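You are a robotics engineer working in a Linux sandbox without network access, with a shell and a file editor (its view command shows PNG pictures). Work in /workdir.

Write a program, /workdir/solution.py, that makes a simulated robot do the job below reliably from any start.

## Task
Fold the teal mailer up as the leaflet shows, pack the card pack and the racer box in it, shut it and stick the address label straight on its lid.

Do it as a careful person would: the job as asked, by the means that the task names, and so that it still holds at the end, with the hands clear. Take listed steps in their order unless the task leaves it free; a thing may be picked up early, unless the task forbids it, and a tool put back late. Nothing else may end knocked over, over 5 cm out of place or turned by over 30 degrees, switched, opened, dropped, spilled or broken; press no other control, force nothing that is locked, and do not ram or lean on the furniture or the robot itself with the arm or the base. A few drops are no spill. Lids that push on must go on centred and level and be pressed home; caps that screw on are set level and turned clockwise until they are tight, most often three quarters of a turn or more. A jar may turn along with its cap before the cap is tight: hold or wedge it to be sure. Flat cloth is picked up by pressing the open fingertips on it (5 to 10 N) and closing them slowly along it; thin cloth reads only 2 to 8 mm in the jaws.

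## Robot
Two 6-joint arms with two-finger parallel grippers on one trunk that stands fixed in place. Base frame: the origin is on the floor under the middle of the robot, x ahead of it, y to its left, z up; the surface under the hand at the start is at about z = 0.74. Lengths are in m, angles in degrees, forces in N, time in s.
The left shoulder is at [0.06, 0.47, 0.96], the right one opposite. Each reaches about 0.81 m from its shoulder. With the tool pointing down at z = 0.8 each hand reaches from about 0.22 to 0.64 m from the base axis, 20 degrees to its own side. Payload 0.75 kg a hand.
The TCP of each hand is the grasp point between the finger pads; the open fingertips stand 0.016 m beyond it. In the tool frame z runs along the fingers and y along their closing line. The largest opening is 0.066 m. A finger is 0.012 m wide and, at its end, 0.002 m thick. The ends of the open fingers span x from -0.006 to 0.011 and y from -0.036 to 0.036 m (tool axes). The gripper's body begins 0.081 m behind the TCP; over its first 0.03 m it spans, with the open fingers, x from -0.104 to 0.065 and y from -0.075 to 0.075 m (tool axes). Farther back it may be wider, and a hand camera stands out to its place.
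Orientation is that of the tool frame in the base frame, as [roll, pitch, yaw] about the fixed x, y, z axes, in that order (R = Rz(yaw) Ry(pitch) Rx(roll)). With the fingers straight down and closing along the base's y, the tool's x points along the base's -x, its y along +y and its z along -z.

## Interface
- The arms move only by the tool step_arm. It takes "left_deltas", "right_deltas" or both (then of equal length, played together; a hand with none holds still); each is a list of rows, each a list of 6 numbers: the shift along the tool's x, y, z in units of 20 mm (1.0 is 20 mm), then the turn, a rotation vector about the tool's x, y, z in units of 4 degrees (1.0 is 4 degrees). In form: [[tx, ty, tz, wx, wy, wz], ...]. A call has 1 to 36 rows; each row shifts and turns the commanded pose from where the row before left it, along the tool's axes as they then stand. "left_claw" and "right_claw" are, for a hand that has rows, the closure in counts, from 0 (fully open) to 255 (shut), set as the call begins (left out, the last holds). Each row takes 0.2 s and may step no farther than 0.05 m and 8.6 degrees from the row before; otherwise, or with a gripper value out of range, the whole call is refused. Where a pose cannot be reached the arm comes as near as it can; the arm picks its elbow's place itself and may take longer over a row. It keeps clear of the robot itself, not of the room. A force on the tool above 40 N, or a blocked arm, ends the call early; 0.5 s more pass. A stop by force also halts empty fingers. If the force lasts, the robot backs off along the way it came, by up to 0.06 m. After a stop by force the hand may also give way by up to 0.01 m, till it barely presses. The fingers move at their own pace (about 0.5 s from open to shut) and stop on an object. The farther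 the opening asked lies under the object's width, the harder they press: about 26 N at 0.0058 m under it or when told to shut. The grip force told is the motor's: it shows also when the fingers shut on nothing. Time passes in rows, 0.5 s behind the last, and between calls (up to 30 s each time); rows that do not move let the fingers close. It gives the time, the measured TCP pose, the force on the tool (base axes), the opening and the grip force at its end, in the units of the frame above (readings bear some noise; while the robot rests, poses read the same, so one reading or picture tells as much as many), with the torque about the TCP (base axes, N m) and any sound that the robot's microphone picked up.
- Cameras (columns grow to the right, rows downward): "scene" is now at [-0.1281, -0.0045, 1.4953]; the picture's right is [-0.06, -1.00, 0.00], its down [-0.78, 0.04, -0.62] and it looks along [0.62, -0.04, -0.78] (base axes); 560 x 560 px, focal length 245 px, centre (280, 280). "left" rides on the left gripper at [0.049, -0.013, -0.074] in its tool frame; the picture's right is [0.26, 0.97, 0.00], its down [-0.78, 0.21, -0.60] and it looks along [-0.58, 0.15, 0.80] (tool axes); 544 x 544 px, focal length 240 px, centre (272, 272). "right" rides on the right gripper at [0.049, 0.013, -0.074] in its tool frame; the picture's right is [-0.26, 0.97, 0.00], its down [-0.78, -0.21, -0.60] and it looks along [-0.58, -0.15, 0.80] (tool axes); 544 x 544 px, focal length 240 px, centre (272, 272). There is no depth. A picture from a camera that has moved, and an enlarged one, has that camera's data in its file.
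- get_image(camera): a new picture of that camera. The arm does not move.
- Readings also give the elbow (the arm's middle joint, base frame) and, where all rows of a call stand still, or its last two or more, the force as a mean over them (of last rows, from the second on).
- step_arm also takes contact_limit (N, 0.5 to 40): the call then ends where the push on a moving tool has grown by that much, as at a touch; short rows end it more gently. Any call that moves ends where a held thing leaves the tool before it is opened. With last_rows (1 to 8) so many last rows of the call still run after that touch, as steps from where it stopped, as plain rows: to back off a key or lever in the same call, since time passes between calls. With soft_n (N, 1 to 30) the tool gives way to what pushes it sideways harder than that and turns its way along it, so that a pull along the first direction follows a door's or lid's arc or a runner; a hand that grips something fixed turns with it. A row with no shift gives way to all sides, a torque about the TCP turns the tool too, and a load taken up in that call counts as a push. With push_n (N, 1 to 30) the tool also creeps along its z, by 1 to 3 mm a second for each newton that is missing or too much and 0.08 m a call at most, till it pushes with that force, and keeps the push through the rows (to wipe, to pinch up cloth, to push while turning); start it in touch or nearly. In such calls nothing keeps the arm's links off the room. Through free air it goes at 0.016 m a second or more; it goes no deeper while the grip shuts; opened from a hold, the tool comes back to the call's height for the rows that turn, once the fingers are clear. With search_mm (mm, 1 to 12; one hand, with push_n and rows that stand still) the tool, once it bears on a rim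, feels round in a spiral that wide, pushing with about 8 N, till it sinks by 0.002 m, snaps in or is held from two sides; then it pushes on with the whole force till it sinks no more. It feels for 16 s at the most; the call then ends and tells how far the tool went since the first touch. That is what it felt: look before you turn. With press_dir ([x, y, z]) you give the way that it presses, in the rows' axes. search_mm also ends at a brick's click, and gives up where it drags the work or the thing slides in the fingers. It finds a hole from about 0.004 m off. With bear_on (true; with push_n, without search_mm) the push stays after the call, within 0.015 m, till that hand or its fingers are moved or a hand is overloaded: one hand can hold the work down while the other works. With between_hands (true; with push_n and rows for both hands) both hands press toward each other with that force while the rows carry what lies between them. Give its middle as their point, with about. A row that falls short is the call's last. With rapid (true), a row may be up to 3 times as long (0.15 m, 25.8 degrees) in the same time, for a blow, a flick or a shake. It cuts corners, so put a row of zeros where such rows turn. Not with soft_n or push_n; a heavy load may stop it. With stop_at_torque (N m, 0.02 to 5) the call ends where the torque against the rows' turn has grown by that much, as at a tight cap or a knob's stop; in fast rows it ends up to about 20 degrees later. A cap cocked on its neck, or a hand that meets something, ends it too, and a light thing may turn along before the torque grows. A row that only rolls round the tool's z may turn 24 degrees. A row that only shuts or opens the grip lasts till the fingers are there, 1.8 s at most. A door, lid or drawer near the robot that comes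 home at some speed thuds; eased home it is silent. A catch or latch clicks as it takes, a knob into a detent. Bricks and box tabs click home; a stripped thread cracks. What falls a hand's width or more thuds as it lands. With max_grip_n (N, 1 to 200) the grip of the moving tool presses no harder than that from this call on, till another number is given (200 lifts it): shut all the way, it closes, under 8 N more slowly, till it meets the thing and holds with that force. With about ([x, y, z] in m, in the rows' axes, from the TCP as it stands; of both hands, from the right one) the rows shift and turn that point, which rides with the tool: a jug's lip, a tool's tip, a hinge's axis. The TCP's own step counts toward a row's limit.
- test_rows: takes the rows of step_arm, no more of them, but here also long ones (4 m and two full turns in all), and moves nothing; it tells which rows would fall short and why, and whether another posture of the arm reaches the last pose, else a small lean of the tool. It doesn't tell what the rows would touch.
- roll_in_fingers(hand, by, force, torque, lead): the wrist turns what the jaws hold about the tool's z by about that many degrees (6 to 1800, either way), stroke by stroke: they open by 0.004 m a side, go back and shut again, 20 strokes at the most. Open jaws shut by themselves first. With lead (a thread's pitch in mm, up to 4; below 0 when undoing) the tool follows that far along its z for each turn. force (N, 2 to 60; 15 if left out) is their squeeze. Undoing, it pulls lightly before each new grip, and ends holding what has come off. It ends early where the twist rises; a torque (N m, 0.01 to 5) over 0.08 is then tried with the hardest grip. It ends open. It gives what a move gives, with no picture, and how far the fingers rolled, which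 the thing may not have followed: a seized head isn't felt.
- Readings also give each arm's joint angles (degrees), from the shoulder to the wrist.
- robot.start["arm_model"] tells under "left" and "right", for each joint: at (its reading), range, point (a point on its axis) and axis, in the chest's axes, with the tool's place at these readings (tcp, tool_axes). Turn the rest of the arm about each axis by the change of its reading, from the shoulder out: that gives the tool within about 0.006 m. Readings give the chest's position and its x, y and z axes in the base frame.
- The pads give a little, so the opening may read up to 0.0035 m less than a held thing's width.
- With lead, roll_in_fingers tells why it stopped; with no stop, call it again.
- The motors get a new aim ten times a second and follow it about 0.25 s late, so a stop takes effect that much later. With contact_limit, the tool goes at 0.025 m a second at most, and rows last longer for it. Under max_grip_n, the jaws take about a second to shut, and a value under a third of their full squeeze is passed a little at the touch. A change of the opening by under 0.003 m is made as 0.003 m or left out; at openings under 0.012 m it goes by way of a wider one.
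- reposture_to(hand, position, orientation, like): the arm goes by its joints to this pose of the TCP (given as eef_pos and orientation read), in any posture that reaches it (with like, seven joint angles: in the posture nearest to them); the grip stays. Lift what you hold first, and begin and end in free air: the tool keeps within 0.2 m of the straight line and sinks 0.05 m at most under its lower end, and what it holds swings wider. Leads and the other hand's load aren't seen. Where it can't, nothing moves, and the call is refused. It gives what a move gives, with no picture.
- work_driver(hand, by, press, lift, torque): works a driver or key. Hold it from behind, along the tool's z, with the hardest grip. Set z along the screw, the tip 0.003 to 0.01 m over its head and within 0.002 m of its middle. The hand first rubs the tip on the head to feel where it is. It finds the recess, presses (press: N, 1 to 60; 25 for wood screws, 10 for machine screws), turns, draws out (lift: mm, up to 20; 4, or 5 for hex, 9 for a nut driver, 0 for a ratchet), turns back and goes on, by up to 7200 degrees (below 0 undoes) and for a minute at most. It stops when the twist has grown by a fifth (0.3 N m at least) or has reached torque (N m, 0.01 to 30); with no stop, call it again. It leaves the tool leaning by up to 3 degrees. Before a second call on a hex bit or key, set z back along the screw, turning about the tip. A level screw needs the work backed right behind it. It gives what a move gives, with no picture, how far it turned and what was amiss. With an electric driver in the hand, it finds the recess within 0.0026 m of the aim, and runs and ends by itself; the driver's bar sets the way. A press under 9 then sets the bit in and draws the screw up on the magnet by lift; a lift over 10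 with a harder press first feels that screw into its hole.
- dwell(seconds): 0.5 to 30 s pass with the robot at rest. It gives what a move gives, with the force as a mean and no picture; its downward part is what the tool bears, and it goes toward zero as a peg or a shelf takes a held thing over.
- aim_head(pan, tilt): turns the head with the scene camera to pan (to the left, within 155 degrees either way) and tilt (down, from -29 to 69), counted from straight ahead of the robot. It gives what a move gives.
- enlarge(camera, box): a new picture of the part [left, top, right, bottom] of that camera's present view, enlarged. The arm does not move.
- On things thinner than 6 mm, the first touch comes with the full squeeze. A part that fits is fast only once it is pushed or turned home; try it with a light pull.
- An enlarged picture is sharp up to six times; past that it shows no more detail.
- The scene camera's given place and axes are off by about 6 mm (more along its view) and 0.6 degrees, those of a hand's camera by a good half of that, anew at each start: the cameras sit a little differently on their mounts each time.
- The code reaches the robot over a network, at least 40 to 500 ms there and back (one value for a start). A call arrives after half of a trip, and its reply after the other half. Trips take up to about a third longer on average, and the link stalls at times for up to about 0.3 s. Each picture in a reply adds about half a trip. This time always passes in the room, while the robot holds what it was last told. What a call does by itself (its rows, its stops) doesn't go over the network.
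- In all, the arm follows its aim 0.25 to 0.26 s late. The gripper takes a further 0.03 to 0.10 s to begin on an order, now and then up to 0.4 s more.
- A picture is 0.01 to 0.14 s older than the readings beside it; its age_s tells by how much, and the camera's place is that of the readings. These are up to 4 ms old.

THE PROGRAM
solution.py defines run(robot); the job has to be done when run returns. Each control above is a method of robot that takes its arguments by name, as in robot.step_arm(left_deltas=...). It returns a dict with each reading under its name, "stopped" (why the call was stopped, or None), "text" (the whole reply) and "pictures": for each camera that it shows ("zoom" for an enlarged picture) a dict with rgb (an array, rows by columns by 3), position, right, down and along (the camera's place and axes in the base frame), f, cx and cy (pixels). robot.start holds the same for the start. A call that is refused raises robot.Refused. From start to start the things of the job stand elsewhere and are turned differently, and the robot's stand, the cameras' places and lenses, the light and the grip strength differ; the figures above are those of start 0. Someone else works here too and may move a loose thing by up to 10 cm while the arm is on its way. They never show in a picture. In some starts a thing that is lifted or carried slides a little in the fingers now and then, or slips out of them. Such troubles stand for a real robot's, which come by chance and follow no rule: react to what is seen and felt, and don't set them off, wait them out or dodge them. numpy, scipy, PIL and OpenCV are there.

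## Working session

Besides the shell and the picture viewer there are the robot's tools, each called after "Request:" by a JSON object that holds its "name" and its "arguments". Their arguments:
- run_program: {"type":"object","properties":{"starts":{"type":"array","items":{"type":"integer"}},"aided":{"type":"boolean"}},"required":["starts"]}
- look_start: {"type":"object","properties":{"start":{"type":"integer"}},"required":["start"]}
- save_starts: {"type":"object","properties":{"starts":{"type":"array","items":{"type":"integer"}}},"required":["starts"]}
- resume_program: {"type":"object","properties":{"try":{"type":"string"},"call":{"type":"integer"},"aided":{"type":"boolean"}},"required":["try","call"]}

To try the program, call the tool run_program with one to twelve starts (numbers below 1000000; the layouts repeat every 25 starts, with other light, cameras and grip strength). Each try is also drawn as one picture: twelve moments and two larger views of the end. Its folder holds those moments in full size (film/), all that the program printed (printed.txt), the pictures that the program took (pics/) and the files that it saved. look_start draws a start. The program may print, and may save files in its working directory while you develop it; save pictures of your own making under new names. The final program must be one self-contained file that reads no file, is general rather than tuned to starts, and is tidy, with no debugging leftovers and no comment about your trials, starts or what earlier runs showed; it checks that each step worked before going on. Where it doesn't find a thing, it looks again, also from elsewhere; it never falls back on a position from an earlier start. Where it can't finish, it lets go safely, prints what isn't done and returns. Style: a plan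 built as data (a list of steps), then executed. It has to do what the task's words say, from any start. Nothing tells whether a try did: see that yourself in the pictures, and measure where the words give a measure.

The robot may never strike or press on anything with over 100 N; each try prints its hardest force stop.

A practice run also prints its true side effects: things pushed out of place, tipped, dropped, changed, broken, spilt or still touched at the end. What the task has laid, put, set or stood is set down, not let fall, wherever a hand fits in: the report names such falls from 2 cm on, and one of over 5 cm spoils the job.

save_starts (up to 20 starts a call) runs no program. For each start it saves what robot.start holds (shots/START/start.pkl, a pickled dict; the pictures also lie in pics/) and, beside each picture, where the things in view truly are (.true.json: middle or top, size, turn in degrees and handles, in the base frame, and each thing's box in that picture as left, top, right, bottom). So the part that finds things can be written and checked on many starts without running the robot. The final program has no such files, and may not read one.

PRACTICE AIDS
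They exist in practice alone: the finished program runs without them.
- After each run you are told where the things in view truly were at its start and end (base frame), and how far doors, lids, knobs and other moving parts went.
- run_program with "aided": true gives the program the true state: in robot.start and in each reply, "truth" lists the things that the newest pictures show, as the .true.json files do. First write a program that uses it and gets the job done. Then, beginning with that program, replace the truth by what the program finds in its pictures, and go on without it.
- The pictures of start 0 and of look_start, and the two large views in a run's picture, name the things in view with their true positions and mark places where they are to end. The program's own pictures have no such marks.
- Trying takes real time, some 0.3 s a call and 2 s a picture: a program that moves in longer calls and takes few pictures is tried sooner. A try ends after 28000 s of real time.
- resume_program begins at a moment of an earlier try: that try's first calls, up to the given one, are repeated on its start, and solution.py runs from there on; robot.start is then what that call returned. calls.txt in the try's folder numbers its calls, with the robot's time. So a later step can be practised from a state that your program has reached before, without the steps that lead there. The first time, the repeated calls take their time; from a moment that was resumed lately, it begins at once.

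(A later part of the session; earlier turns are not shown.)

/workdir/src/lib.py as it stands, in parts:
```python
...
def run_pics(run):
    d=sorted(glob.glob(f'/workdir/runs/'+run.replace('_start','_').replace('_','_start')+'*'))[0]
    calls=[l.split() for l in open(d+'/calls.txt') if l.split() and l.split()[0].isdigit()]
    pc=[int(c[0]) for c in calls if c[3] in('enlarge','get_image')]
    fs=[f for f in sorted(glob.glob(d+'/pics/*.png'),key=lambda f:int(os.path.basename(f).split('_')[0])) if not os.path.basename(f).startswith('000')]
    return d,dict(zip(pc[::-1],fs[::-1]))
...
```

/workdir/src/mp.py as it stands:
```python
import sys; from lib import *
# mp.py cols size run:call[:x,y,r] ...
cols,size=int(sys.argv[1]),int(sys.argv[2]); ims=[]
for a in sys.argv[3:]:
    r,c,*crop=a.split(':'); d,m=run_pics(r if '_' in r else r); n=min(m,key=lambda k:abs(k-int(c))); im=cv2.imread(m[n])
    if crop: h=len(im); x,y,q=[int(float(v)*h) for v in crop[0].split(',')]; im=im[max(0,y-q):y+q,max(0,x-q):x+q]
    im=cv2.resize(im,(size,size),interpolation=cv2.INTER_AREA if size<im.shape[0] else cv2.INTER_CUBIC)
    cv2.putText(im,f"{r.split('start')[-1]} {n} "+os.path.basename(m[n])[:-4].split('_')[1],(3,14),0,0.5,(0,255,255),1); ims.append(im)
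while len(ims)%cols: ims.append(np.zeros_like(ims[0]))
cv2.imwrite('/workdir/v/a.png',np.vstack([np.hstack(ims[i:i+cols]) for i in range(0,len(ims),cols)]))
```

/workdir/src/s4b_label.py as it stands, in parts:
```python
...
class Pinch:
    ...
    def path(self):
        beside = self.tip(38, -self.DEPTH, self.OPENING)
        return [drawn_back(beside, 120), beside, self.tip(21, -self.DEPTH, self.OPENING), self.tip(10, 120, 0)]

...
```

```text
truly, at the end (base frame, m): address label middle [0.397, -0.006, 0.806], turned -93.0 degrees; label feeder middle [0.294, -0.371, 0.777], turned -86.0 degrees; order board middle [0.357, 0.331, 0.744], turned -117.0 degrees; teal mailer left wall top middle [0.398, 0.099, 0.806], turned to 92.1 degrees (shut 90.0, open 0.0); teal mailer left outer wall middle [0.398, 0.102, 0.774], turned to 89.6 degrees (shut 90.0, open 0.0); teal mailer right wall top middle [0.389, -0.081, 0.806], turned to 93.8 degrees (shut 90.0, open 0.0); teal mailer left lid wing middle [0.399, 0.091, 0.78], turned to 89.5 degrees (shut 90.0, open 0.0); teal mailer left inner wall middle [0.398, 0.095, 0.774], turned to 87.3 degrees (shut 90.0, open 0.0); teal mailer right outer wall middle [0.389, -0.085, 0.774], turned to 89.6 degrees (shut 90.0, open 0.0); teal mailer right lid wing middle [0.391, -0.074, 0.78], turned to 89.1 degrees (shut 90.0, open 0.0); teal mailer right inner wall middle [0.389, -0.077, 0.774], turned to 85.5 degrees (shut 90.0, open 0.0); teal mailer lid middle [0.394, 0.009, 0.804], turned to 91.5 degrees (shut 90.0, open 0.0); teal mailer front wall middle [0.337, 0.012, 0.774], turned to 89.4 degrees (shut 90.0, open 0.0); teal mailer tuck flap middle [0.34, 0.011, 0.773], turned to 88.1 degrees (shut 90.0, open 0.0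); teal mailer back wall middle [0.45, 0.006, 0.774], turned to 90.9 degrees (shut 90.0, open 0.0); yellow towel middle [0.654, 0.525, 0.763], its own corners [[0.556, 0.478, 0.743], [0.681, 0.507, 0.743], [0.724, 0.612, 0.743], [0.516, 0.535, 0.743]], 26% lying open
truly, parts that move: teal mailer right front ear turns from 90 (shut) to 0 (open) degrees: -0 at the start, -38.7 to 147.4 on the way, 89.5 at the end; teal mailer front wall turns from 90 (shut) to 0 (open) degrees: 0 at the start, -1.3 to 151 on the way, 89.4 at the end; teal mailer right outer wall turns from 90 (shut) to 0 (open) degrees: -0 at the start, -0 to 90.4 on the way, 89.6 at the end; teal mailer right wall top turns from 90 (shut) to 0 (open) degrees: 0 at the start, 0 to 99.6 on the way, 93.8 at the end; teal mailer left inner wall turns from 90 (shut) to 0 (open) degrees: 0 at the start, 0 to 99.3 on the way, 87.3 at the end; teal mailer left wall top turns from 90 (shut) to 0 (open) degrees: 0 at the start, 0 to 99.4 on the way, 92.1 at the end; teal mailer left outer wall turns from 90 (shut) to 0 (open) degrees: -0 at the start, -0.1 to 90.4 on the way, 89.6 at the end; teal mailer right inner wall turns from 90 (shut) to 0 (open) degrees: 0 at the start, 0 to 100 on the way, 85.5 at the end
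The mailer is folded, packed, shut and labelled.

start 103: the program ran to its end; ended at 1877 s after 833 calls; force stops 0; side effects: none; picture: runs/096_start103/film.png
truly, at the start (base frame, m): teal mailer middle [0.277, 0.024, 0.741], turned -122.0 degrees; card pack middle [0.559, 0.352, 0.758], turned 99.0 degrees; teal mailer inside top [0.28, 0.022, 0.743], turned -122.0 degrees; racer box middle [0.429, 0.338, 0.76], turned 92.0 degrees; address label middle [0.267, -0.351, 0.815], turned -100.0 degrees; order board middle [0.489, 0.344, 0.744], turned 96.0 degrees; teal mailer right back ear middle [0.29, -0.12, 0.741], turned to 0.0 degrees (shut 90.0, open 0.0); teal mailer right lid wing middle [0.37, -0.16, 0.741], turned to 0.0 degrees (shut 90.0, open 0.0); teal mailer back wall middle [0.352, -0.023, 0.741], turned to -0.0 degrees (shut 90.0, open 0.0); teal mailer lid middle [0.426, -0.07, 0.741], turned to -0.0 degrees (shut 90.0, open 0.0); teal mailer left inner wall middle [0.381, 0.191, 0.741], turned to 0.0 degrees (shut 90.0, open 0.0); teal mailer right outer wall middle [0.21, -0.083, 0.741], turned to -0.0 degrees (shut 90.0, open 0.0); teal mailer right wall top middle [0.191, -0.113, 0.741], turned to -0.0 degrees (shut 90.0, open 0.0); teal mailer tuck flap middle [0.497, -0.114, 0.741], turned to -0.0 degrees (shut 90.0, open 0.0); teal mailer left wall top middle [0.363, 0.161, 0.741], turned to 0.0 degrees (shut 90.0, open 0.0); teal mailer right inner wall middle [0.172, -0.143, 0.741], turned to 0.0 degrees (shut 90.0, open 0.0)
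truly, at the end (base frame, m): address label middle [0.402, -0.005, 0.806], turned 91.0 degrees; label feeder middle [0.308, -0.358, 0.777], turned -100.0 degrees; teal mailer left wall top middle [0.398, 0.103, 0.806], turned to 93.5 degrees (shut 90.0, open 0.0); order board middle [0.489, 0.344, 0.744], turned 96.0 degrees; teal mailer left outer wall middle [0.398, 0.106, 0.774], turned to 89.6 degrees (shut 90.0, open 0.0); teal mailer right wall top middle [0.4, -0.078, 0.807], turned to 88.8 degrees (shut 90.0, open 0.0); teal mailer left lid wing middle [0.399, 0.095, 0.78], turned to 89.9 degrees (shut 90.0, open 0.0); teal mailer left inner wall middle [0.398, 0.099, 0.774], turned to 85.8 degrees (shut 90.0, open 0.0); teal mailer right outer wall middle [0.4, -0.081, 0.774], turned to 89.6 degrees (shut 90.0, open 0.0); teal mailer right lid wing middle [0.401, -0.07, 0.78], turned to 89.1 degrees (shut 90.0, open 0.0); teal mailer right inner wall middle [0.4, -0.074, 0.775], turned to 90.6 degrees (shut 90.0, open 0.0); teal mailer lid middle [0.399, 0.013, 0.804], turned to 91.5 degrees (shut 90.0, open 0.0); teal mailer front wall middle [0.342, 0.012, 0.774], turned to 89.4 degrees (shut 90.0, open 0.0); teal mailer tuck flap middle [0.345, 0.012, 0.773], turned to 88.1 degrees (shut 90.0, open 0.0); teal mailer back wall middle [0.455, 0.013, 0.774], turned to 90.9 degrees (shut 90.0, open 0.0); yellow towel middle [0.654, 0.525, 0.763], its own corners [[0.556, 0.478, 0.743], [0.681, 0.507, 0.743], [0.724, 0.611, 0.743], [0.516, 0.535, 0.743]], 26% lying open
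truly, parts that move: teal mailer right back ear turns from 90 (shut) to 0 (open) degrees: 0 at the start, -47.6 to 149.6 on the way, 90.1 at the end; teal mailer right lid wing turns from 90 (shut) to 0 (open) degrees: 0 at the start, 0 to 156.6 on the way, 89.1 at the end; teal mailer back wall turns from 90 (shut) to 0 (open) degrees: -0 at the start, -0 to 152.9 on the way, 90.9 at the end; teal mailer lid turns from 90 (shut) to 0 (open) degrees: -0 at the start, -2 to 91.5 on the way, 91.5 at the end; teal mailer left inner wall turns from 90 (shut) to 0 (open) degrees: 0 at the start, 0 to 99.1 on the way, 85.8 at the end; teal mailer right outer wall turns from 90 (shut) to 0 (open) degrees: -0 at the start, -0 to 90.4 on the way, 89.6 at the end; teal mailer right wall top turns from 90 (shut) to 0 (open) degrees: -0 at the start, -0.3 to 99.7 on the way, 88.8 at the end; teal mailer tuck flap turns from 90 (shut) to 0 (open) degrees: -0 at the start, -0 to 123.5 on the way, 88.1 at the end
pack the racer box: the racer box has been moved
The mailer is folded, packed, shut and labelled.

start 104: the program ran to its end; ended at 1827 s after 822 calls; force stops 0; side effects: none; picture: runs/096_start104/film.png
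truly, at the start (base frame, m): teal mailer middle [0.267, -0.044, 0.741], turned -83.0 degrees; card pack middle [0.287, 0.415, 0.758], turned 170.0 degrees; teal mailer inside top [0.271, -0.044, 0.743], turned -83.0 degrees; racer box middle [0.259, 0.288, 0.76], turned 163.0 degrees; address label middle [0.254, -0.364, 0.815], turned -84.0 degrees; teal mailer left back ear middle [0.339, 0.081, 0.741], turned to 0.0 degrees (shut 90.0, open 0.0); teal mailer left lid wing middle [0.429, 0.083, 0.741], turned to 0.0 degrees (shut 90.0, open 0.0); teal mailer left inner wall middle [0.242, 0.151, 0.741], turned to 0.0 degrees (shut 90.0, open 0.0); teal mailer left wall top middle [0.247, 0.116, 0.741], turned to 0.0 degrees (shut 90.0, open 0.0); teal mailer back wall middle [0.355, -0.033, 0.741], turned to -0.0 degrees (shut 90.0, open 0.0); teal mailer left outer wall middle [0.251, 0.081, 0.741], turned to -0.0 degrees (shut 90.0, open 0.0); teal mailer front wall middle [0.179, -0.055, 0.741], turned to 0.0 degrees (shut 90.0, open 0.0); teal mailer right outer wall middle [0.283, -0.169, 0.741], turned to -0.0 degrees (shut 90.0, open 0.0); teal mailer right back ear middle [0.368, -0.147, 0.741], turned to 0.0 degrees (shut 90.0, open 0.0); order board middle [0.272, 0.347, 0.744], turned 167.0 degrees; teal mailer right front ear middle [0.195, -0.169, 0.741], turned to -0.0 degrees (shut 90.0, open 0.0)
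truly, at the end (base frame, m): teal mailer middle [0.401, 0.009, 0.741], turned -95.0 degrees; address label middle [0.403, -0.007, 0.806], turned -95.0 degrees; label feeder middle [0.296, -0.36, 0.777], turned -84.0 degrees; order board middle [0.272, 0.347, 0.744], turned 168.0 degrees; teal mailer left wall top middle [0.409, 0.099, 0.807], turned to 86.8 degrees (shut 90.0, open 0.0); teal mailer right wall top middle [0.394, -0.08, 0.806], turned to 94.1 degrees (shut 90.0, open 0.0); teal mailer left outer wall middle [0.409, 0.103, 0.774], turned to 89.6 degrees (shut 90.0, open 0.0); teal mailer left lid wing middle [0.409, 0.091, 0.78], turned to 89.4 degrees (shut 90.0, open 0.0); teal mailer left inner wall middle [0.408, 0.096, 0.775], turned to 92.6 degrees (shut 90.0, open 0.0); teal mailer right outer wall middle [0.393, -0.084, 0.774], turned to 89.6 degrees (shut 90.0, open 0.0); teal mailer right lid wing middle [0.396, -0.072, 0.78], turned to 89.9 degrees (shut 90.0, open 0.0); teal mailer right inner wall middle [0.394, -0.077, 0.774], turned to 85.2 degrees (shut 90.0, open 0.0); teal mailer lid middle [0.402, 0.009, 0.804], turned to 91.5 degrees (shut 90.0, open 0.0); teal mailer front wall middle [0.345, 0.014, 0.774], turned to 89.4 degrees (shut 90.0, open 0.0); teal mailer tuck flap middle [0.348, 0.014, 0.773], turned to 88.1 degrees (shut 90.0, open 0.0); yellow towel middle [0.604, 0.475, 0.763], its own corners [[0.506, 0.428, 0.743], [0.631, 0.457, 0.743], [0.674, 0.561, 0.743], [0.466, 0.485, 0.743]], 26% lying open
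truly, parts that move: teal mailer left back ear turns from 90 (shut) to 0 (open) degrees: 0 at the start, -42.6 to 152.4 on the way, 89.5 at the end; teal mailer left lid wing turns from 90 (shut) to 0 (open) degrees: 0 at the start, 0 to 156.2 on the way, 89.4 at the end; teal mailer left inner wall turns from 90 (shut) to 0 (open) degrees: 0 at the start, 0 to 107.1 on the way, 92.6 at the end; teal mailer left wall top turns from 90 (shut) to 0 (open) degrees: 0 at the start, 0 to 99.6 on the way, 86.8 at the end; teal mailer back wall turns from 90 (shut) to 0 (open) degrees: -0 at the start, -0 to 152.4 on the way, 90.9 at the end; teal mailer left outer wall turns from 90 (shut) to 0 (open) degrees: -0 at the start, -0 to 90.4 on the way, 89.6 at the end; teal mailer front wall turns from 90 (shut) to 0 (open) degrees: 0 at the start, -0.3 to 151.5 on the way, 89.4 at the end; teal mailer right outer wall turns from 90 (shut) to 0 (open) degrees: -0 at the start, -0 to 90.4 on the way, 89.6 at the end
The mailer is folded, packed, shut and labelled.

start 105: the program ran to its end; ended at 1559 s after 864 calls; force stops 0; side effects: none; picture: runs/096_start105/film.png
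truly, at the start (base frame, m): teal mailer middle [0.348, -0.025, 0.741], turned -57.0 degrees; card pack middle [0.404, 0.353, 0.758], turned 23.0 degrees; teal mailer inside top [0.352, -0.023, 0.743], turned -57.0 degrees; racer box middle [0.36, 0.475, 0.76], turned 16.0 degrees; address label middle [0.227, -0.384, 0.815], turned -113.0 degrees; label feeder middle [0.265, -0.4, 0.777], turned -113.0 degrees; teal mailer left back ear middle [0.359, 0.119, 0.741], turned to 0.0 degrees (shut 90.0, open 0.0); teal mailer left lid wing middle [0.438, 0.161, 0.741], turned to 0.0 degrees (shut 90.0, open 0.0); teal mailer left inner wall middle [0.24, 0.14, 0.741], turned to 0.0 degrees (shut 90.0, open 0.0); teal mailer left wall top middle [0.26, 0.11, 0.741], turned to 0.0 degrees (shut 90.0, open 0.0); teal mailer left outer wall middle [0.279, 0.081, 0.741], turned to -0.0 degrees (shut 90.0, open 0.0); teal mailer lid middle [0.496, 0.072, 0.741], turned to -0.0 degrees (shut 90.0, open 0.0); teal mailer back wall middle [0.423, 0.024, 0.741], turned to -0.0 degrees (shut 90.0, open 0.0); order board middle [0.38, 0.419, 0.744], turned 20.0 degrees; teal mailer tuck flap middle [0.566, 0.118, 0.741], turned to -0.0 degrees (shut 90.0, open 0.0); red t-shirt middle [0.653, -0.541, 0.772], its own corners (two of the hem, then the upper outer ends) [[0.574, -0.545, 0.741], [0.646, -0.537, 0.741], [0.702, -0.639, 0.741], [0.598, -0.464, 0.741]], the middle of its top edge [0.737, -0.564, 0.745], 20% lying open
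truly, at the end (base frame, m): teal mailer middle [0.397, 0.017, 0.741], turned -91.0 degrees; address label middle [0.4, 0.0, 0.806], turned 87.0 degrees; label feeder middle [0.265, -0.4, 0.777], turned -113.0 degrees; teal mailer left wall top middle [0.399, 0.107, 0.806], turned to 91.8 degrees (shut 90.0, open 0.0); order board middle [0.38, 0.419, 0.744], turned 20.0 degrees; teal mailer left outer wall middle [0.4, 0.11, 0.774], turned to 89.6 degrees (shut 90.0, open 0.0); teal mailer left lid wing middle [0.401, 0.099, 0.78], turned to 89.1 degrees (shut 90.0, open 0.0); teal mailer left inner wall middle [0.399, 0.103, 0.774], turned to 87.6 degrees (shut 90.0, open 0.0); teal mailer right wall top middle [0.395, -0.074, 0.807], turned to 84.3 degrees (shut 90.0, open 0.0); teal mailer right outer wall middle [0.395, -0.077, 0.774], turned to 89.6 degrees (shut 90.0, open 0.0); teal mailer right lid wing middle [0.397, -0.066, 0.78], turned to 89.3 degrees (shut 90.0, open 0.0); teal mailer right inner wall middle [0.396, -0.07, 0.775], turned to 95.1 degrees (shut 90.0, open 0.0); teal mailer lid middle [0.398, 0.017, 0.804], turned to 91.5 degrees (shut 90.0, open 0.0); teal mailer front wall middle [0.341, 0.018, 0.774], turned to 89.4 degrees (shut 90.0, open 0.0); teal mailer tuck flap middle [0.344, 0.018, 0.773], turned to 88.1 degrees (shut 90.0, open 0.0); teal mailer back wall middle [0.453, 0.015, 0.774], turned to 90.9 degrees (shut 90.0, open 0.0)
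truly, parts that move: teal mailer left back ear turns from 90 (shut) to 0 (open) degrees: 0 at the start, -47.7 to 150.9 on the way, 89.5 at the end; teal mailer left lid wing turns from 90 (shut) to 0 (open) degrees: 0 at the start, 0 to 155.8 on the way, 89.1 at the end; teal mailer left inner wall turns from 90 (shut) to 0 (open) degrees: 0 at the start, 0 to 108.6 on the way, 87.6 at the end; teal mailer left wall top turns from 90 (shut) to 0 (open) degrees: 0 at the start, 0 to 99.4 on the way, 91.8 at the end; teal mailer left outer wall turns from 90 (shut) to 0 (open) degrees: -0 at the start, -0 to 90.4 on the way, 89.6 at the end; teal mailer lid turns from 90 (shut) to 0 (open) degrees: -0 at the start, -1.6 to 91.5 on the way, 91.5 at the end; teal mailer back wall turns from 90 (shut) to 0 (open) degrees: -0 at the start, -0.2 to 154.4 on the way, 90.9 at the end; teal mailer tuck flap turns from 90 (shut) to 0 (open) degrees: -0 at the start, -0 to 119.7 on the way, 88.1 at the end
The mailer is folded, packed, shut and labelled.

start 106: the program ran to its end; ended at 1083 s after 611 calls; force stops 0; side effects: none; picture: runs/096_start106/film.png
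truly, at the start (base frame, m): teal mailer middle [0.353, -0.168, 0.741], turned -39.0 degrees; card pack middle [0.346, 0.272, 0.758], turned 22.0 degrees; teal mailer inside top [0.356, -0.165, 0.743], turned -39.0 degrees; racer box middle [0.303, 0.395, 0.76], turned 15.0 degrees; address label middle [0.307, -0.506, 0.815], turned -92.0 degrees; teal mailer left lid wing middle [0.382, 0.036, 0.741], turned to 0.0 degrees (shut 90.0, open 0.0); teal mailer left back ear middle [0.319, -0.028, 0.741], turned to 0.0 degrees (shut 90.0, open 0.0); teal mailer left inner wall middle [0.2, -0.045, 0.741], turned to 0.0 degrees (shut 90.0, open 0.0); teal mailer left wall top middle [0.227, -0.067, 0.741], turned to 0.0 degrees (shut 90.0, open 0.0); teal mailer front wall middle [0.298, -0.237, 0.741], turned to 0.0 degrees (shut 90.0, open 0.0); teal mailer left outer wall middle [0.255, -0.089, 0.741], turned to -0.0 degrees (shut 90.0, open 0.0); teal mailer left front ear middle [0.209, -0.164, 0.741], turned to -0.0 degrees (shut 90.0, open 0.0); teal mailer back wall middle [0.409, -0.099, 0.741], turned to -0.0 degrees (shut 90.0, open 0.0); teal mailer lid middle [0.464, -0.031, 0.741], turned to -0.0 degrees (shut 90.0, open 0.0); teal mailer right outer wall middle [0.451, -0.247, 0.741], turned to -0.0 degrees (shut 90.0, open 0.0); teal mailer right front ear middle [0.388, -0.309, 0.741], turned to -0.0 degrees (shut 90.0, open 0.0)
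truly, at the end (base frame, m): teal mailer middle [0.39, -0.071, 0.741], turned -91.0 degrees; card pack middle [0.346, 0.275, 0.758], turned 22.0 degrees; teal mailer inside top [0.394, -0.071, 0.743], turned -91.0 degrees; racer box middle [0.303, 0.397, 0.76], turned 16.0 degrees; address label middle [0.307, -0.506, 0.815], turned -92.0 degrees; teal mailer right lid wing middle [0.457, -0.178, 0.861], turned to 0.0 degrees (shut 90.0, open 0.0); teal mailer right inner wall middle [0.387, -0.268, 0.743], turned to 0.8 degrees (shut 90.0, open 0.0); order board middle [0.323, 0.341, 0.744], turned 20.0 degrees; teal mailer right front ear middle [0.323, -0.184, 0.772], turned to -17.7 degrees (shut 90.0, open 0.0); teal mailer right wall top middle [0.387, -0.233, 0.742], turned to 0.7 degrees (shut 90.0, open 0.0); teal mailer tuck flap middle [0.467, -0.072, 0.944], turned to -0.0 degrees (shut 90.0, open 0.0); teal mailer right back ear middle [0.46, -0.184, 0.771], turned to -29.0 degrees (shut 90.0, open 0.0); teal mailer right outer wall middle [0.388, -0.197, 0.742], turned to 0.4 degrees (shut 90.0, open 0.0); teal mailer lid middle [0.458, -0.072, 0.861], turned to -0.1 degrees (shut 90.0, open 0.0); label feeder middle [0.348, -0.507, 0.777], turned -92.0 degrees; teal mailer left wall top middle [0.391, 0.065, 0.795], turned to 23.7 degrees (shut 90.0, open 0.0)
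truly, parts that move: teal mailer left lid wing turns from 90 (shut) to 0 (open) degrees: 0 at the start, 0 to 0.9 on the way, 0.9 at the end; teal mailer left back ear turns from 90 (shut) to 0 (open) degrees: 0 at the start, -48.2 to 150.6 on the way, 83 at the end; teal mailer left inner wall turns from 90 (shut) to 0 (open) degrees: 0 at the start, 0 to 119.8 on the way, 79.5 at the end; teal mailer left wall top turns from 90 (shut) to 0 (open) degrees: 0 at the start, 0 to 75.9 on the way, 23.7 at the end; teal mailer front wall turns from 90 (shut) to 0 (open) degrees: 0 at the start, -0.2 to 151.5 on the way, 88.7 at the end; teal mailer left outer wall turns from 90 (shut) to 0 (open) degrees: -0 at the start, -0.1 to 90.4 on the way, 53.4 at the end; teal mailer left front ear turns from 90 (shut) to 0 (open) degrees: -0 at the start, -41.8 to 149.8 on the way, 85.5 at the end; teal mailer back wall turns from 90 (shut) to 0 (open) degrees: -0 at the start, -0.2 to 154.6 on the way, 84.2 at the end
Stopped: could not roll the left side wall over the ears till its tabs click. Not done: press the left side wall home; press the right side wall home; pack the card pack; pack the racer box; shut the lid; lay the label on the lid; press the lid home; press the label down

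start 107: the program ran to its end; ended at 1554 s after 814 calls; force stops 0; side effects: none; picture: runs/096_start107/film.png
truly, at the start (base frame, m): teal mailer middle [0.35, 0.11, 0.741], turned -109.0 degrees; card pack middle [0.249, 0.447, 0.758], turned -76.0 degrees; teal mailer inside top [0.354, 0.109, 0.743], turned -109.0 degrees; racer box middle [0.376, 0.472, 0.76], turned -83.0 degrees; address label middle [0.321, -0.366, 0.815], turned -58.0 degrees; teal mailer right outer wall middle [0.31, -0.009, 0.741], turned to -0.0 degrees (shut 90.0, open 0.0); teal mailer right wall top middle [0.299, -0.043, 0.741], turned to 0.0 degrees (shut 90.0, open 0.0); order board middle [0.317, 0.46, 0.744], turned -79.0 degrees; teal mailer right front ear middle [0.231, 0.029, 0.741], turned to -0.0 degrees (shut 90.0, open 0.0); teal mailer left inner wall middle [0.413, 0.297, 0.741], turned to 0.0 degrees (shut 90.0, open 0.0); teal mailer right inner wall middle [0.288, -0.077, 0.741], turned to 0.0 degrees (shut 90.0, open 0.0); teal mailer left front ear middle [0.304, 0.247, 0.741], turned to -0.0 degrees (shut 90.0, open 0.0); teal mailer left wall top middle [0.402, 0.263, 0.741], turned to 0.0 degrees (shut 90.0, open 0.0); teal mailer right back ear middle [0.397, -0.027, 0.741], turned to 0.0 degrees (shut 90.0, open 0.0); teal mailer left outer wall middle [0.391, 0.229, 0.741], turned to -0.0 degrees (shut 90.0, open 0.0); teal mailer front wall middle [0.266, 0.138, 0.741], turned to 0.0 degrees (shut 90.0, open 0.0)
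truly, at the end (base frame, m): address label middle [0.405, 0.002, 0.806], turned -93.0 degrees; label feeder middle [0.356, -0.344, 0.777], turned -58.0 degrees; teal mailer left wall top middle [0.407, 0.106, 0.806], turned to 93.2 degrees (shut 90.0, open 0.0); teal mailer right wall top middle [0.399, -0.074, 0.807], turned to 85.7 degrees (shut 90.0, open 0.0); teal mailer left outer wall middle [0.407, 0.11, 0.774], turned to 89.6 degrees (shut 90.0, open 0.0); teal mailer left lid wing middle [0.408, 0.098, 0.78], turned to 89.5 degrees (shut 90.0, open 0.0); teal mailer left inner wall middle [0.407, 0.103, 0.774], turned to 86.1 degrees (shut 90.0, open 0.0); order board middle [0.317, 0.46, 0.744], turned -79.0 degrees; teal mailer right outer wall middle [0.399, -0.077, 0.774], turned to 89.6 degrees (shut 90.0, open 0.0); teal mailer right lid wing middle [0.4, -0.066, 0.78], turned to 89.4 degrees (shut 90.0, open 0.0); teal mailer right inner wall middle [0.399, -0.07, 0.775], turned to 93.7 degrees (shut 90.0, open 0.0); teal mailer lid middle [0.403, 0.016, 0.804], turned to 91.5 degrees (shut 90.0, open 0.0); teal mailer front wall middle [0.346, 0.019, 0.774], turned to 89.4 degrees (shut 90.0, open 0.0); teal mailer tuck flap middle [0.349, 0.019, 0.773], turned to 88.1 degrees (shut 90.0, open 0.0); teal mailer back wall middle [0.459, 0.014, 0.774], turned to 90.9 degrees (shut 90.0, open 0.0); red t-shirt middle [0.653, -0.491, 0.772], its own corners (two of the hem, then the upper outer ends) [[0.574, -0.495, 0.741], [0.646, -0.487, 0.741], [0.702, -0.589, 0.741], [0.598, -0.414, 0.741]], the middle of its top edge [0.737, -0.514, 0.745], 20% lying open
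truly, parts that move: teal mailer right outer wall turns from 90 (shut) to 0 (open) degrees: -0 at the start, -0 to 90.4 on the way, 89.6 at the end; teal mailer right wall top turns from 90 (shut) to 0 (open) degrees: 0 at the start, -0.2 to 99.6 on the way, 85.7 at the end; teal mailer right front ear turns from 90 (shut) to 0 (open) degrees: -0 at the start, -38.3 to 142.8 on the way, 89.5 at the end; teal mailer left inner wall turns from 90 (shut) to 0 (open) degrees: 0 at the start, 0 to 104.4 on the way, 86.1 at the end; teal mailer right inner wall turns from 90 (shut) to 0 (open) degrees: 0 at the start, 0 to 108.4 on the way, 93.7 at the end; teal mailer left front ear turns from 90 (shut) to 0 (open) degrees: -0 at the start, -41 to 147.1 on the way, 89.5 at the end; teal mailer left wall top turns from 90 (shut) to 0 (open) degrees: 0 at the start, 0 to 99.3 on the way, 93.2 at the end; teal mailer right back ear turns from 90 (shut) to 0 (open) degrees: 0 at the start, -42.2 to 147.8 on the way, 89.5 at the end
The mailer is folded, packed, shut and labelled.

start 108: the program ran to its end; ended at 1706 s after 901 calls; force stops 0; side effects: none; picture: runs/096_start108/film.png
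truly, at the start (base frame, m): teal mailer middle [0.303, 0.025, 0.742], turned -74.0 degrees; card pack middle [0.294, 0.286, 0.759], turned -24.0 degrees; teal mailer inside top [0.306, 0.026, 0.743], turned -74.0 degrees; racer box middle [0.354, 0.401, 0.76], turned -31.0 degrees; address label middle [0.227, -0.453, 0.815], turned -92.0 degrees; order board middle [0.326, 0.348, 0.745], turned -27.0 degrees; teal mailer left lid wing middle [0.444, 0.175, 0.741], turned to 0.0 degrees (shut 90.0, open 0.0); teal mailer right outer wall middle [0.337, -0.097, 0.742], turned to -0.0 degrees (shut 90.0, open 0.0); teal mailer right wall top middle [0.346, -0.131, 0.742], turned to -0.0 degrees (shut 90.0, open 0.0); teal mailer right back ear middle [0.418, -0.062, 0.741], turned to 0.0 degrees (shut 90.0, open 0.0); teal mailer left back ear middle [0.356, 0.159, 0.741], turned to 0.0 degrees (shut 90.0, open 0.0); teal mailer right inner wall middle [0.356, -0.165, 0.742], turned to -0.0 degrees (shut 90.0, open 0.0); teal mailer right front ear middle [0.249, -0.11, 0.742], turned to -0.0 degrees (shut 90.0, open 0.0); teal mailer back wall middle [0.388, 0.049, 0.741], turned to 0.0 degrees (shut 90.0, open 0.0); teal mailer front wall middle [0.217, 0.001, 0.742], turned to -0.0 degrees (shut 90.0, open 0.0); teal mailer right lid wing middle [0.501, -0.03, 0.741], turned to 0.0 degrees (shut 90.0, open 0.0)
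truly, at the end (base frame, m): address label middle [0.401, 0.001, 0.806], turned -92.0 degrees; order board middle [0.331, 0.349, 0.744], turned -24.0 degrees; teal mailer left wall top middle [0.401, 0.107, 0.807], turned to 82.9 degrees (shut 90.0, open 0.0); label feeder middle [0.27, -0.419, 0.777], turned -73.0 degrees; teal mailer left outer wall middle [0.401, 0.11, 0.774], turned to 89.6 degrees (shut 90.0, open 0.0); teal mailer left lid wing middle [0.402, 0.099, 0.78], turned to 89.1 degrees (shut 90.0, open 0.0); teal mailer left inner wall middle [0.401, 0.103, 0.775], turned to 96.4 degrees (shut 90.0, open 0.0); teal mailer right wall top middle [0.395, -0.073, 0.807], turned to 85.4 degrees (shut 90.0, open 0.0); teal mailer right outer wall middle [0.395, -0.076, 0.774], turned to 89.6 degrees (shut 90.0, open 0.0); teal mailer right lid wing middle [0.397, -0.065, 0.78], turned to 89.1 degrees (shut 90.0, open 0.0); teal mailer right inner wall middle [0.395, -0.069, 0.775], turned to 93.9 degrees (shut 90.0, open 0.0); teal mailer lid middle [0.398, 0.017, 0.804], turned to 91.5 degrees (shut 90.0, open 0.0); teal mailer front wall middle [0.341, 0.019, 0.774], turned to 89.4 degrees (shut 90.0, open 0.0); teal mailer tuck flap middle [0.344, 0.019, 0.773], turned to 88.1 degrees (shut 90.0, open 0.0); teal mailer back wall middle [0.454, 0.015, 0.774], turned to 90.9 degrees (shut 90.0, open 0.0); yellow towel middle [0.654, 0.475, 0.763], its own corners [[0.556, 0.428, 0.743], [0.681, 0.457, 0.743], [0.724, 0.562, 0.743], [0.516, 0.485, 0.743]], 26% lying open
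truly, parts that move: teal mailer left lid wing turns from 90 (shut) to 0 (open) degrees: 0 at the start, -0.1 to 156.1 on the way, 89.1 at the end; teal mailer right outer wall turns from 90 (shut) to 0 (open) degrees: -0 at the start, -0 to 90.4 on the way, 89.6 at the end; teal mailer right wall top turns from 90 (shut) to 0 (open) degrees: -0 at the start, -0.1 to 99.6 on the way, 85.4 at the end; teal mailer right back ear turns from 90 (shut) to 0 (open) degrees: 0 at the start, -50.9 to 152.2 on the way, 89.5 at the end; teal mailer left back ear turns from 90 (shut) to 0 (open) degrees: 0 at the start, -46.6 to 151.2 on the way, 89.5 at the end; teal mailer right inner wall turns from 90 (shut) to 0 (open) degrees: -0 at the start, -0.2 to 105.9 on the way, 93.9 at the end; teal mailer right front ear turns from 90 (shut) to 0 (open) degrees: -0 at the start, -39 to 147 on the way, 89.5 at the end; teal mailer back wall turns from 90 (shut) to 0 (open) degrees: 0 at the start, -0.1 to 153.9 on the way, 90.9 at the end
The mailer is folded, packed, shut and labelled.

start 109: the program ran to its end; ended at 1468 s after 820 calls; force stops 0; side effects: none; picture: runs/096_start109/film.png
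truly, at the start (base frame, m): teal mailer middle [0.361, -0.038, 0.741], turned -110.0 degrees; card pack middle [0.446, 0.418, 0.758], turned 175.0 degrees; teal mailer inside top [0.365, -0.04, 0.743], turned -110.0 degrees; racer box middle [0.428, 0.289, 0.76], turned 168.0 degrees; address label middle [0.364, -0.408, 0.815], turned -118.0 degrees; teal mailer left front ear middle [0.318, 0.1, 0.741], turned to -0.0 degrees (shut 90.0, open 0.0); teal mailer left wall top middle [0.416, 0.114, 0.741], turned to 0.0 degrees (shut 90.0, open 0.0); teal mailer left inner wall middle [0.428, 0.147, 0.741], turned to 0.0 degrees (shut 90.0, open 0.0); teal mailer left outer wall middle [0.404, 0.08, 0.741], turned to -0.0 degrees (shut 90.0, open 0.0); teal mailer right outer wall middle [0.318, -0.157, 0.741], turned to -0.0 degrees (shut 90.0, open 0.0); teal mailer right wall top middle [0.306, -0.191, 0.741], turned to 0.0 degrees (shut 90.0, open 0.0); teal mailer right back ear middle [0.405, -0.176, 0.741], turned to 0.0 degrees (shut 90.0, open 0.0); teal mailer right front ear middle [0.24, -0.117, 0.741], turned to -0.0 degrees (shut 90.0, open 0.0); teal mailer front wall middle [0.278, -0.008, 0.741], turned to 0.0 degrees (shut 90.0, open 0.0); teal mailer back wall middle [0.445, -0.068, 0.741], turned to -0.0 degrees (shut 90.0, open 0.0); teal mailer right inner wall middle [0.294, -0.224, 0.741], turned to 0.0 degrees (shut 90.0, open 0.0)
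truly, at the end (base frame, m): address label middle [0.395, 0.001, 0.806], turned -91.0 degrees; order board middle [0.436, 0.348, 0.744], turned 172.0 degrees; label feeder middle [0.401, -0.427, 0.777], turned -118.0 degrees; teal mailer left wall top middle [0.394, 0.106, 0.807], turned to 85.1 degrees (shut 90.0, open 0.0); teal mailer left outer wall middle [0.394, 0.109, 0.774], turned to 89.6 degrees (shut 90.0, open 0.0); teal mailer right wall top middle [0.392, -0.074, 0.806], turned to 94.3 degrees (shut 90.0, open 0.0); teal mailer left lid wing middle [0.395, 0.098, 0.78], turned to 89.4 degrees (shut 90.0, open 0.0); teal mailer left inner wall middle [0.394, 0.102, 0.775], turned to 94.2 degrees (shut 90.0, open 0.0); teal mailer right outer wall middle [0.392, -0.078, 0.774], turned to 89.6 degrees (shut 90.0, open 0.0); teal mailer right lid wing middle [0.393, -0.067, 0.78], turned to 89.2 degrees (shut 90.0, open 0.0); teal mailer right inner wall middle [0.392, -0.071, 0.774], turned to 85.1 degrees (shut 90.0, open 0.0); teal mailer lid middle [0.393, 0.016, 0.804], turned to 91.5 degrees (shut 90.0, open 0.0); teal mailer front wall middle [0.336, 0.017, 0.774], turned to 89.4 degrees (shut 90.0, open 0.0); teal mailer tuck flap middle [0.339, 0.017, 0.773], turned to 88.1 degrees (shut 90.0, open 0.0); teal mailer back wall middle [0.449, 0.015, 0.774], turned to 90.9 degrees (shut 90.0, open 0.0); yellow towel middle [0.704, 0.475, 0.763], its own corners [[0.606, 0.428, 0.743], [0.731, 0.457, 0.743], [0.774, 0.562, 0.743], [0.566, 0.485, 0.743]], 26% lying open
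truly, parts that move: teal mailer left front ear turns from 90 (shut) to 0 (open) degrees: -0 at the start, -41.4 to 144.2 on the way, 89.5 at the end; teal mailer left wall top turns from 90 (shut) to 0 (open) degrees: 0 at the start, 0 to 99.5 on the way, 85.1 at the end; teal mailer left inner wall turns from 90 (shut) to 0 (open) degrees: 0 at the start, 0 to 109.4 on the way, 94.2 at the end; teal mailer left outer wall turns from 90 (shut) to 0 (open) degrees: -0 at the start, -0 to 90.4 on the way, 89.6 at the end; teal mailer right outer wall turns from 90 (shut) to 0 (open) degrees: -0 at the start, -0 to 90.4 on the way, 89.6 at the end; teal mailer right wall top turns from 90 (shut) to 0 (open) degrees: 0 at the start, -0.1 to 99.6 on the way, 94.3 at the end; teal mailer right back ear turns from 90 (shut) to 0 (open) degrees: 0 at the start, -48.1 to 149.4 on the way, 89.5 at the end; teal mailer right front ear turns from 90 (shut) to 0 (open) degrees: -0 at the start, -40.5 to 146 on the way, 89.5 at the end
The mailer is folded, packed, shut and labelled.

start 110: the program ran to its end; ended at 1474 s after 826 calls; force stops 0; side effects: none; picture: runs/096_start110/film.png
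truly, at the start (base frame, m): teal mailer middle [0.321, -0.115, 0.741], turned -106.0 degrees; card pack middle [0.427, 0.266, 0.758], turned 55.0 degrees; teal mailer inside top [0.325, -0.116, 0.743], turned -106.0 degrees; racer box middle [0.325, 0.346, 0.76], turned 48.0 degrees; address label middle [0.358, -0.452, 0.815], turned -82.0 degrees; teal mailer right back ear middle [0.374, -0.25, 0.741], turned to 0.0 degrees (shut 90.0, open 0.0); teal mailer back wall middle [0.407, -0.14, 0.741], turned to -0.0 degrees (shut 90.0, open 0.0); teal mailer right outer wall middle [0.287, -0.237, 0.741], turned to -0.0 degrees (shut 90.0, open 0.0); teal mailer right lid wing middle [0.462, -0.266, 0.741], turned to 0.0 degrees (shut 90.0, open 0.0); teal mailer lid middle [0.491, -0.164, 0.741], turned to -0.0 degrees (shut 90.0, open 0.0); teal mailer right wall top middle [0.277, -0.271, 0.741], turned to 0.0 degrees (shut 90.0, open 0.0); teal mailer right inner wall middle [0.267, -0.305, 0.741], turned to 0.0 degrees (shut 90.0, open 0.0); teal mailer right front ear middle [0.205, -0.202, 0.741], turned to -0.0 degrees (shut 90.0, open 0.0); teal mailer front wall middle [0.236, -0.091, 0.741], turned to 0.0 degrees (shut 90.0, open 0.0); teal mailer left back ear middle [0.437, -0.029, 0.741], turned to 0.0 degrees (shut 90.0, open 0.0); teal mailer left lid wing middle [0.52, -0.062, 0.741], turned to 0.0 degrees (shut 90.0, open 0.0)
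truly, at the end (base frame, m): address label middle [0.398, 0.002, 0.806], turned -93.0 degrees; order board middle [0.372, 0.31, 0.744], turned 52.0 degrees; teal mailer left wall top middle [0.4, 0.108, 0.807], turned to 83.8 degrees (shut 90.0, open 0.0); label feeder middle [0.399, -0.447, 0.777], turned -82.0 degrees; teal mailer left outer wall middle [0.4, 0.111, 0.774], turned to 89.6 degrees (shut 90.0, open 0.0); teal mailer left lid wing middle [0.401, 0.1, 0.78], turned to 89.1 degrees (shut 90.0, open 0.0); teal mailer left inner wall middle [0.4, 0.104, 0.775], turned to 95.5 degrees (shut 90.0, open 0.0); teal mailer right wall top middle [0.392, -0.072, 0.806], turned to 94.0 degrees (shut 90.0, open 0.0); teal mailer right outer wall middle [0.392, -0.075, 0.774], turned to 89.6 degrees (shut 90.0, open 0.0); teal mailer right lid wing middle [0.394, -0.064, 0.78], turned to 89.3 degrees (shut 90.0, open 0.0); teal mailer right inner wall middle [0.392, -0.068, 0.774], turned to 85.4 degrees (shut 90.0, open 0.0); teal mailer lid middle [0.397, 0.018, 0.804], turned to 91.5 degrees (shut 90.0, open 0.0); teal mailer front wall middle [0.339, 0.021, 0.774], turned to 89.4 degrees (shut 90.0, open 0.0); teal mailer tuck flap middle [0.342, 0.02, 0.773], turned to 88.1 degrees (shut 90.0, open 0.0); teal mailer back wall middle [0.452, 0.015, 0.774], turned to 90.9 degrees (shut 90.0, open 0.0); yellow towel middle [0.704, 0.425, 0.763], its own corners [[0.606, 0.378, 0.743], [0.731, 0.407, 0.743], [0.774, 0.512, 0.743], [0.566, 0.435, 0.743]], 26% lying open
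truly, parts that move: teal mailer right back ear turns from 90 (shut) to 0 (open) degrees: 0 at the start, -51.2 to 150.5 on the way, 89.5 at the end; teal mailer back wall turns from 90 (shut) to 0 (open) degrees: -0 at the start, -0.5 to 154 on the way, 90.9 at the end; teal mailer right outer wall turns from 90 (shut) to 0 (open) degrees: -0 at the start, -0 to 90.4 on the way, 89.6 at the end; teal mailer right lid wing turns from 90 (shut) to 0 (open) degrees: 0 at the start, 0 to 157.4 on the way, 89.3 at the end; teal mailer lid turns from 90 (shut) to 0 (open) degrees: -0 at the start, -1.8 to 91.5 on the way, 91.5 at the end; teal mailer right wall top turns from 90 (shut) to 0 (open) degrees: 0 at the start, 0 to 99.6 on the way, 94 at the end; teal mailer right inner wall turns from 90 (shut) to 0 (open) degrees: 0 at the start, 0 to 105.9 on the way, 85.4 at the end; teal mailer right front ear turns from 90 (shut) to 0 (open) degrees: -0 at the start, -38.5 to 152 on the way, 89.5 at the end
The mailer is folded, packed, shut and labelled.

start 111: the program ran to its end; ended at 1621 s after 879 calls; force stops 0; side effects: none; picture: runs/096_start111/film.png
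truly, at the start (base frame, m): teal mailer middle [0.361, 0.074, 0.742], turned -66.0 degrees; card pack middle [0.525, 0.459, 0.758], turned 173.0 degrees; teal mailer inside top [0.365, 0.076, 0.743], turned -66.0 degrees; racer box middle [0.503, 0.331, 0.761], turned 166.0 degrees; address label middle [0.327, -0.333, 0.815], turned -120.0 degrees; teal mailer right front ear middle [0.328, -0.066, 0.741], turned to -0.0 degrees (shut 90.0, open 0.0); teal mailer right outer wall middle [0.412, -0.041, 0.741], turned to -0.0 degrees (shut 90.0, open 0.0); teal mailer right wall top middle [0.427, -0.074, 0.741], turned to 0.0 degrees (shut 90.0, open 0.0); teal mailer right inner wall middle [0.441, -0.106, 0.741], turned to 0.0 degrees (shut 90.0, open 0.0); teal mailer front wall middle [0.28, 0.038, 0.741], turned to 0.0 degrees (shut 90.0, open 0.0); order board middle [0.513, 0.39, 0.745], turned 170.0 degrees; teal mailer right back ear middle [0.488, 0.005, 0.742], turned to -0.0 degrees (shut 90.0, open 0.0); teal mailer back wall middle [0.442, 0.111, 0.742], turned to -0.0 degrees (shut 90.0, open 0.0); teal mailer left lid wing middle [0.479, 0.243, 0.741], turned to -0.0 degrees (shut 90.0, open 0.0); teal mailer left back ear middle [0.394, 0.215, 0.742], turned to 0.0 degrees (shut 90.0, open 0.0); teal mailer left front ear middle [0.234, 0.144, 0.741], turned to -0.0 degrees (shut 90.0, open 0.0)
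truly, at the end (base frame, m): address label middle [0.397, -0.001, 0.806], turned -91.0 degrees; label feeder middle [0.363, -0.354, 0.777], turned -120.0 degrees; teal mailer left wall top middle [0.397, 0.104, 0.806], turned to 91.9 degrees (shut 90.0, open 0.0); teal mailer left outer wall middle [0.397, 0.108, 0.774], turned to 89.6 degrees (shut 90.0, open 0.0); teal mailer left lid wing middle [0.398, 0.097, 0.78], turned to 89.1 degrees (shut 90.0, open 0.0); teal mailer right wall top middle [0.393, -0.076, 0.807], turned to 89.1 degrees (shut 90.0, open 0.0); teal mailer left inner wall middle [0.396, 0.101, 0.774], turned to 87.5 degrees (shut 90.0, open 0.0); order board middle [0.514, 0.39, 0.744], turned 170.0 degrees; teal mailer right outer wall middle [0.393, -0.079, 0.774], turned to 89.6 degrees (shut 90.0, open 0.0); teal mailer right lid wing middle [0.394, -0.068, 0.78], turned to 89.2 degrees (shut 90.0, open 0.0); teal mailer right inner wall middle [0.393, -0.072, 0.775], turned to 90.2 degrees (shut 90.0, open 0.0); teal mailer lid middle [0.395, 0.014, 0.804], turned to 91.5 degrees (shut 90.0, open 0.0); teal mailer front wall middle [0.338, 0.015, 0.774], turned to 89.4 degrees (shut 90.0, open 0.0); teal mailer tuck flap middle [0.341, 0.015, 0.773], turned to 88.1 degrees (shut 90.0, open 0.0); teal mailer back wall middle [0.451, 0.013, 0.774], turned to 90.9 degrees (shut 90.0, open 0.0)
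truly, parts that move: teal mailer right front ear turns from 90 (shut) to 0 (open) degrees: -0 at the start, -37.5 to 149.6 on the way, 89.5 at the end; teal mailer right outer wall turns from 90 (shut) to 0 (open) degrees: -0 at the start, -0 to 90.4 on the way, 89.6 at the end; teal mailer right wall top turns from 90 (shut) to 0 (open) degrees: 0 at the start, 0 to 99.5 on the way, 89.1 at the end; teal mailer right inner wall turns from 90 (shut) to 0 (open) degrees: 0 at the start, -0.1 to 108 on the way, 90.2 at the end; teal mailer front wall turns from 90 (shut) to 0 (open) degrees: 0 at the start, -1.5 to 150.7 on the way, 89.4 at the end; teal mailer right back ear turns from 90 (shut) to 0 (open) degrees: -0 at the start, -50.9 to 150.5 on the way, 89.5 at the end; teal mailer back wall turns from 90 (shut) to 0 (open) degrees: -0 at the start, -0 to 153.9 on the way, 90.9 at the end; teal mailer left lid wing turns from 90 (shut) to 0 (open) degrees: -0 at the start, -0 to 157.3 on the way, 89.1 at the end
pack the racer box: the racer box has been moved
The mailer is folded, packed, shut and labelled.
```

```bash
cd /workdir/src; cat /workdir/runs/096_start106/printed.txt; python3 - <<'EOF'
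from lib import *
d,m=run_pics('096_106')
print(' '.join(f"{k}{os.path.basename(v).split('_')[1][0]}" for k,v in sorted(m.items()) if k>280))
EOF
sed -n 1,3p /workdir/runs/096_start106/calls.txt; grep -c . /workdir/runs/096_start106/calls.txt
```

```text
Stopped: could not roll the left side wall over the ears till its tabs click. Not done: press the left side wall home; press the right side wall home; pack the card pack; pack the racer box; shut the lid; lay the label on the lid; press the lid home; press the label down
286z 287l 288r 292z 311z 312l 313r 315z 330z 331l 332r 334z 354z 355l 356r 358z 365z 369z 380z 403z 404l 405r 407z 414z 418z 422z 439z 440l 441r 443z 450z 454z 458z 475z 476l 477r 479z 486z 490z 494z 517z 518l 519r 521z 534z 535l 536r 538z 545z 549z 553z 576z 577l 578r 580z 587z 590z 607z 608l 609r
1 2.4 s step_arm
2 3.7 s reposture_to
3 5.5 s step_arm
611
```

View /workdir/runs/096_start106/film.png

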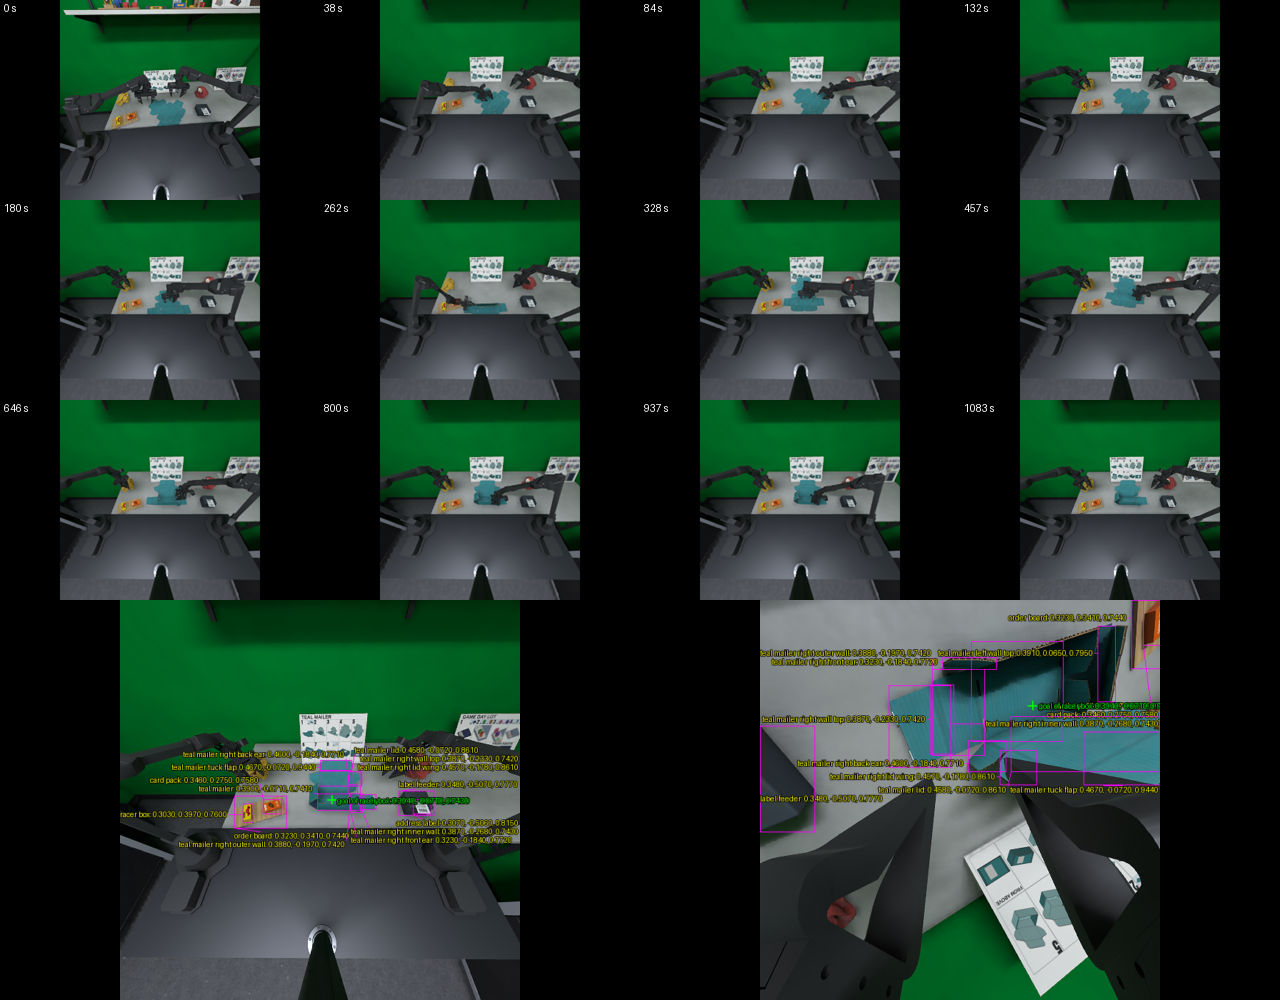

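```bash
cd /workdir/src; python3 mp.py 4 400 096_106:354:0.45,0.52,0.36 096_106:365:0.45,0.52,0.4 096_106:369:0.45,0.52,0.4 096_106:380:0.45,0.52,0.4 096_106:403:0.45,0.52,0.36 096_106:404 096_106:414:0.45,0.52,0.4 096_106:418:0.45,0.52,0.4 096_106:422:0.45,0.52,0.4 096_106:439:0.45,0.52,0.36 096_106:458:0.45,0.52,0.4 096_106:494:0.45,0.52,0.4; sed -n 357,406p /workdir/runs/096_start106/calls.txt | awk '{printf "%s:%s:%s ", $1,$2,substr($4,1,4)}'
```

```text
357:646.2:step 358:646.3:enla 359:648.4:step 360:649.4:step 361:650.4:step 362:651.4:step 363:652.9:step 364:653.9:step 365:654.0:enla 366:656.3:step 367:660.1:step 368:661.5:step 369:661.6:enla 370:663.0:step 371:665.5:step 372:666.8:step 373:669.2:step 374:671.0:step 375:672.0:step 376:675.4:step 377:676.6:step 378:678.4:step 379:683.4:step 380:683.5:enla 381:685.9:step 382:687.5:step 383:689.5:step 384:691.1:step 385:692.1:step 386:693.7:step 387:695.1:step 388:696.7:step 389:698.0:step 390:699.6:step 391:700.6:step 392:704.8:step 393:707.8:step 394:709.2:step 395:710.4:repo 396:711.4:step 397:712.4:step 398:714.0:step 399:716.8:step 400:718.2:step 401:720.1:repo 402:721.1:step 403:721.2:enla 404:721.3:get_ 405:721.5:get_ 406:729.2:step 
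```

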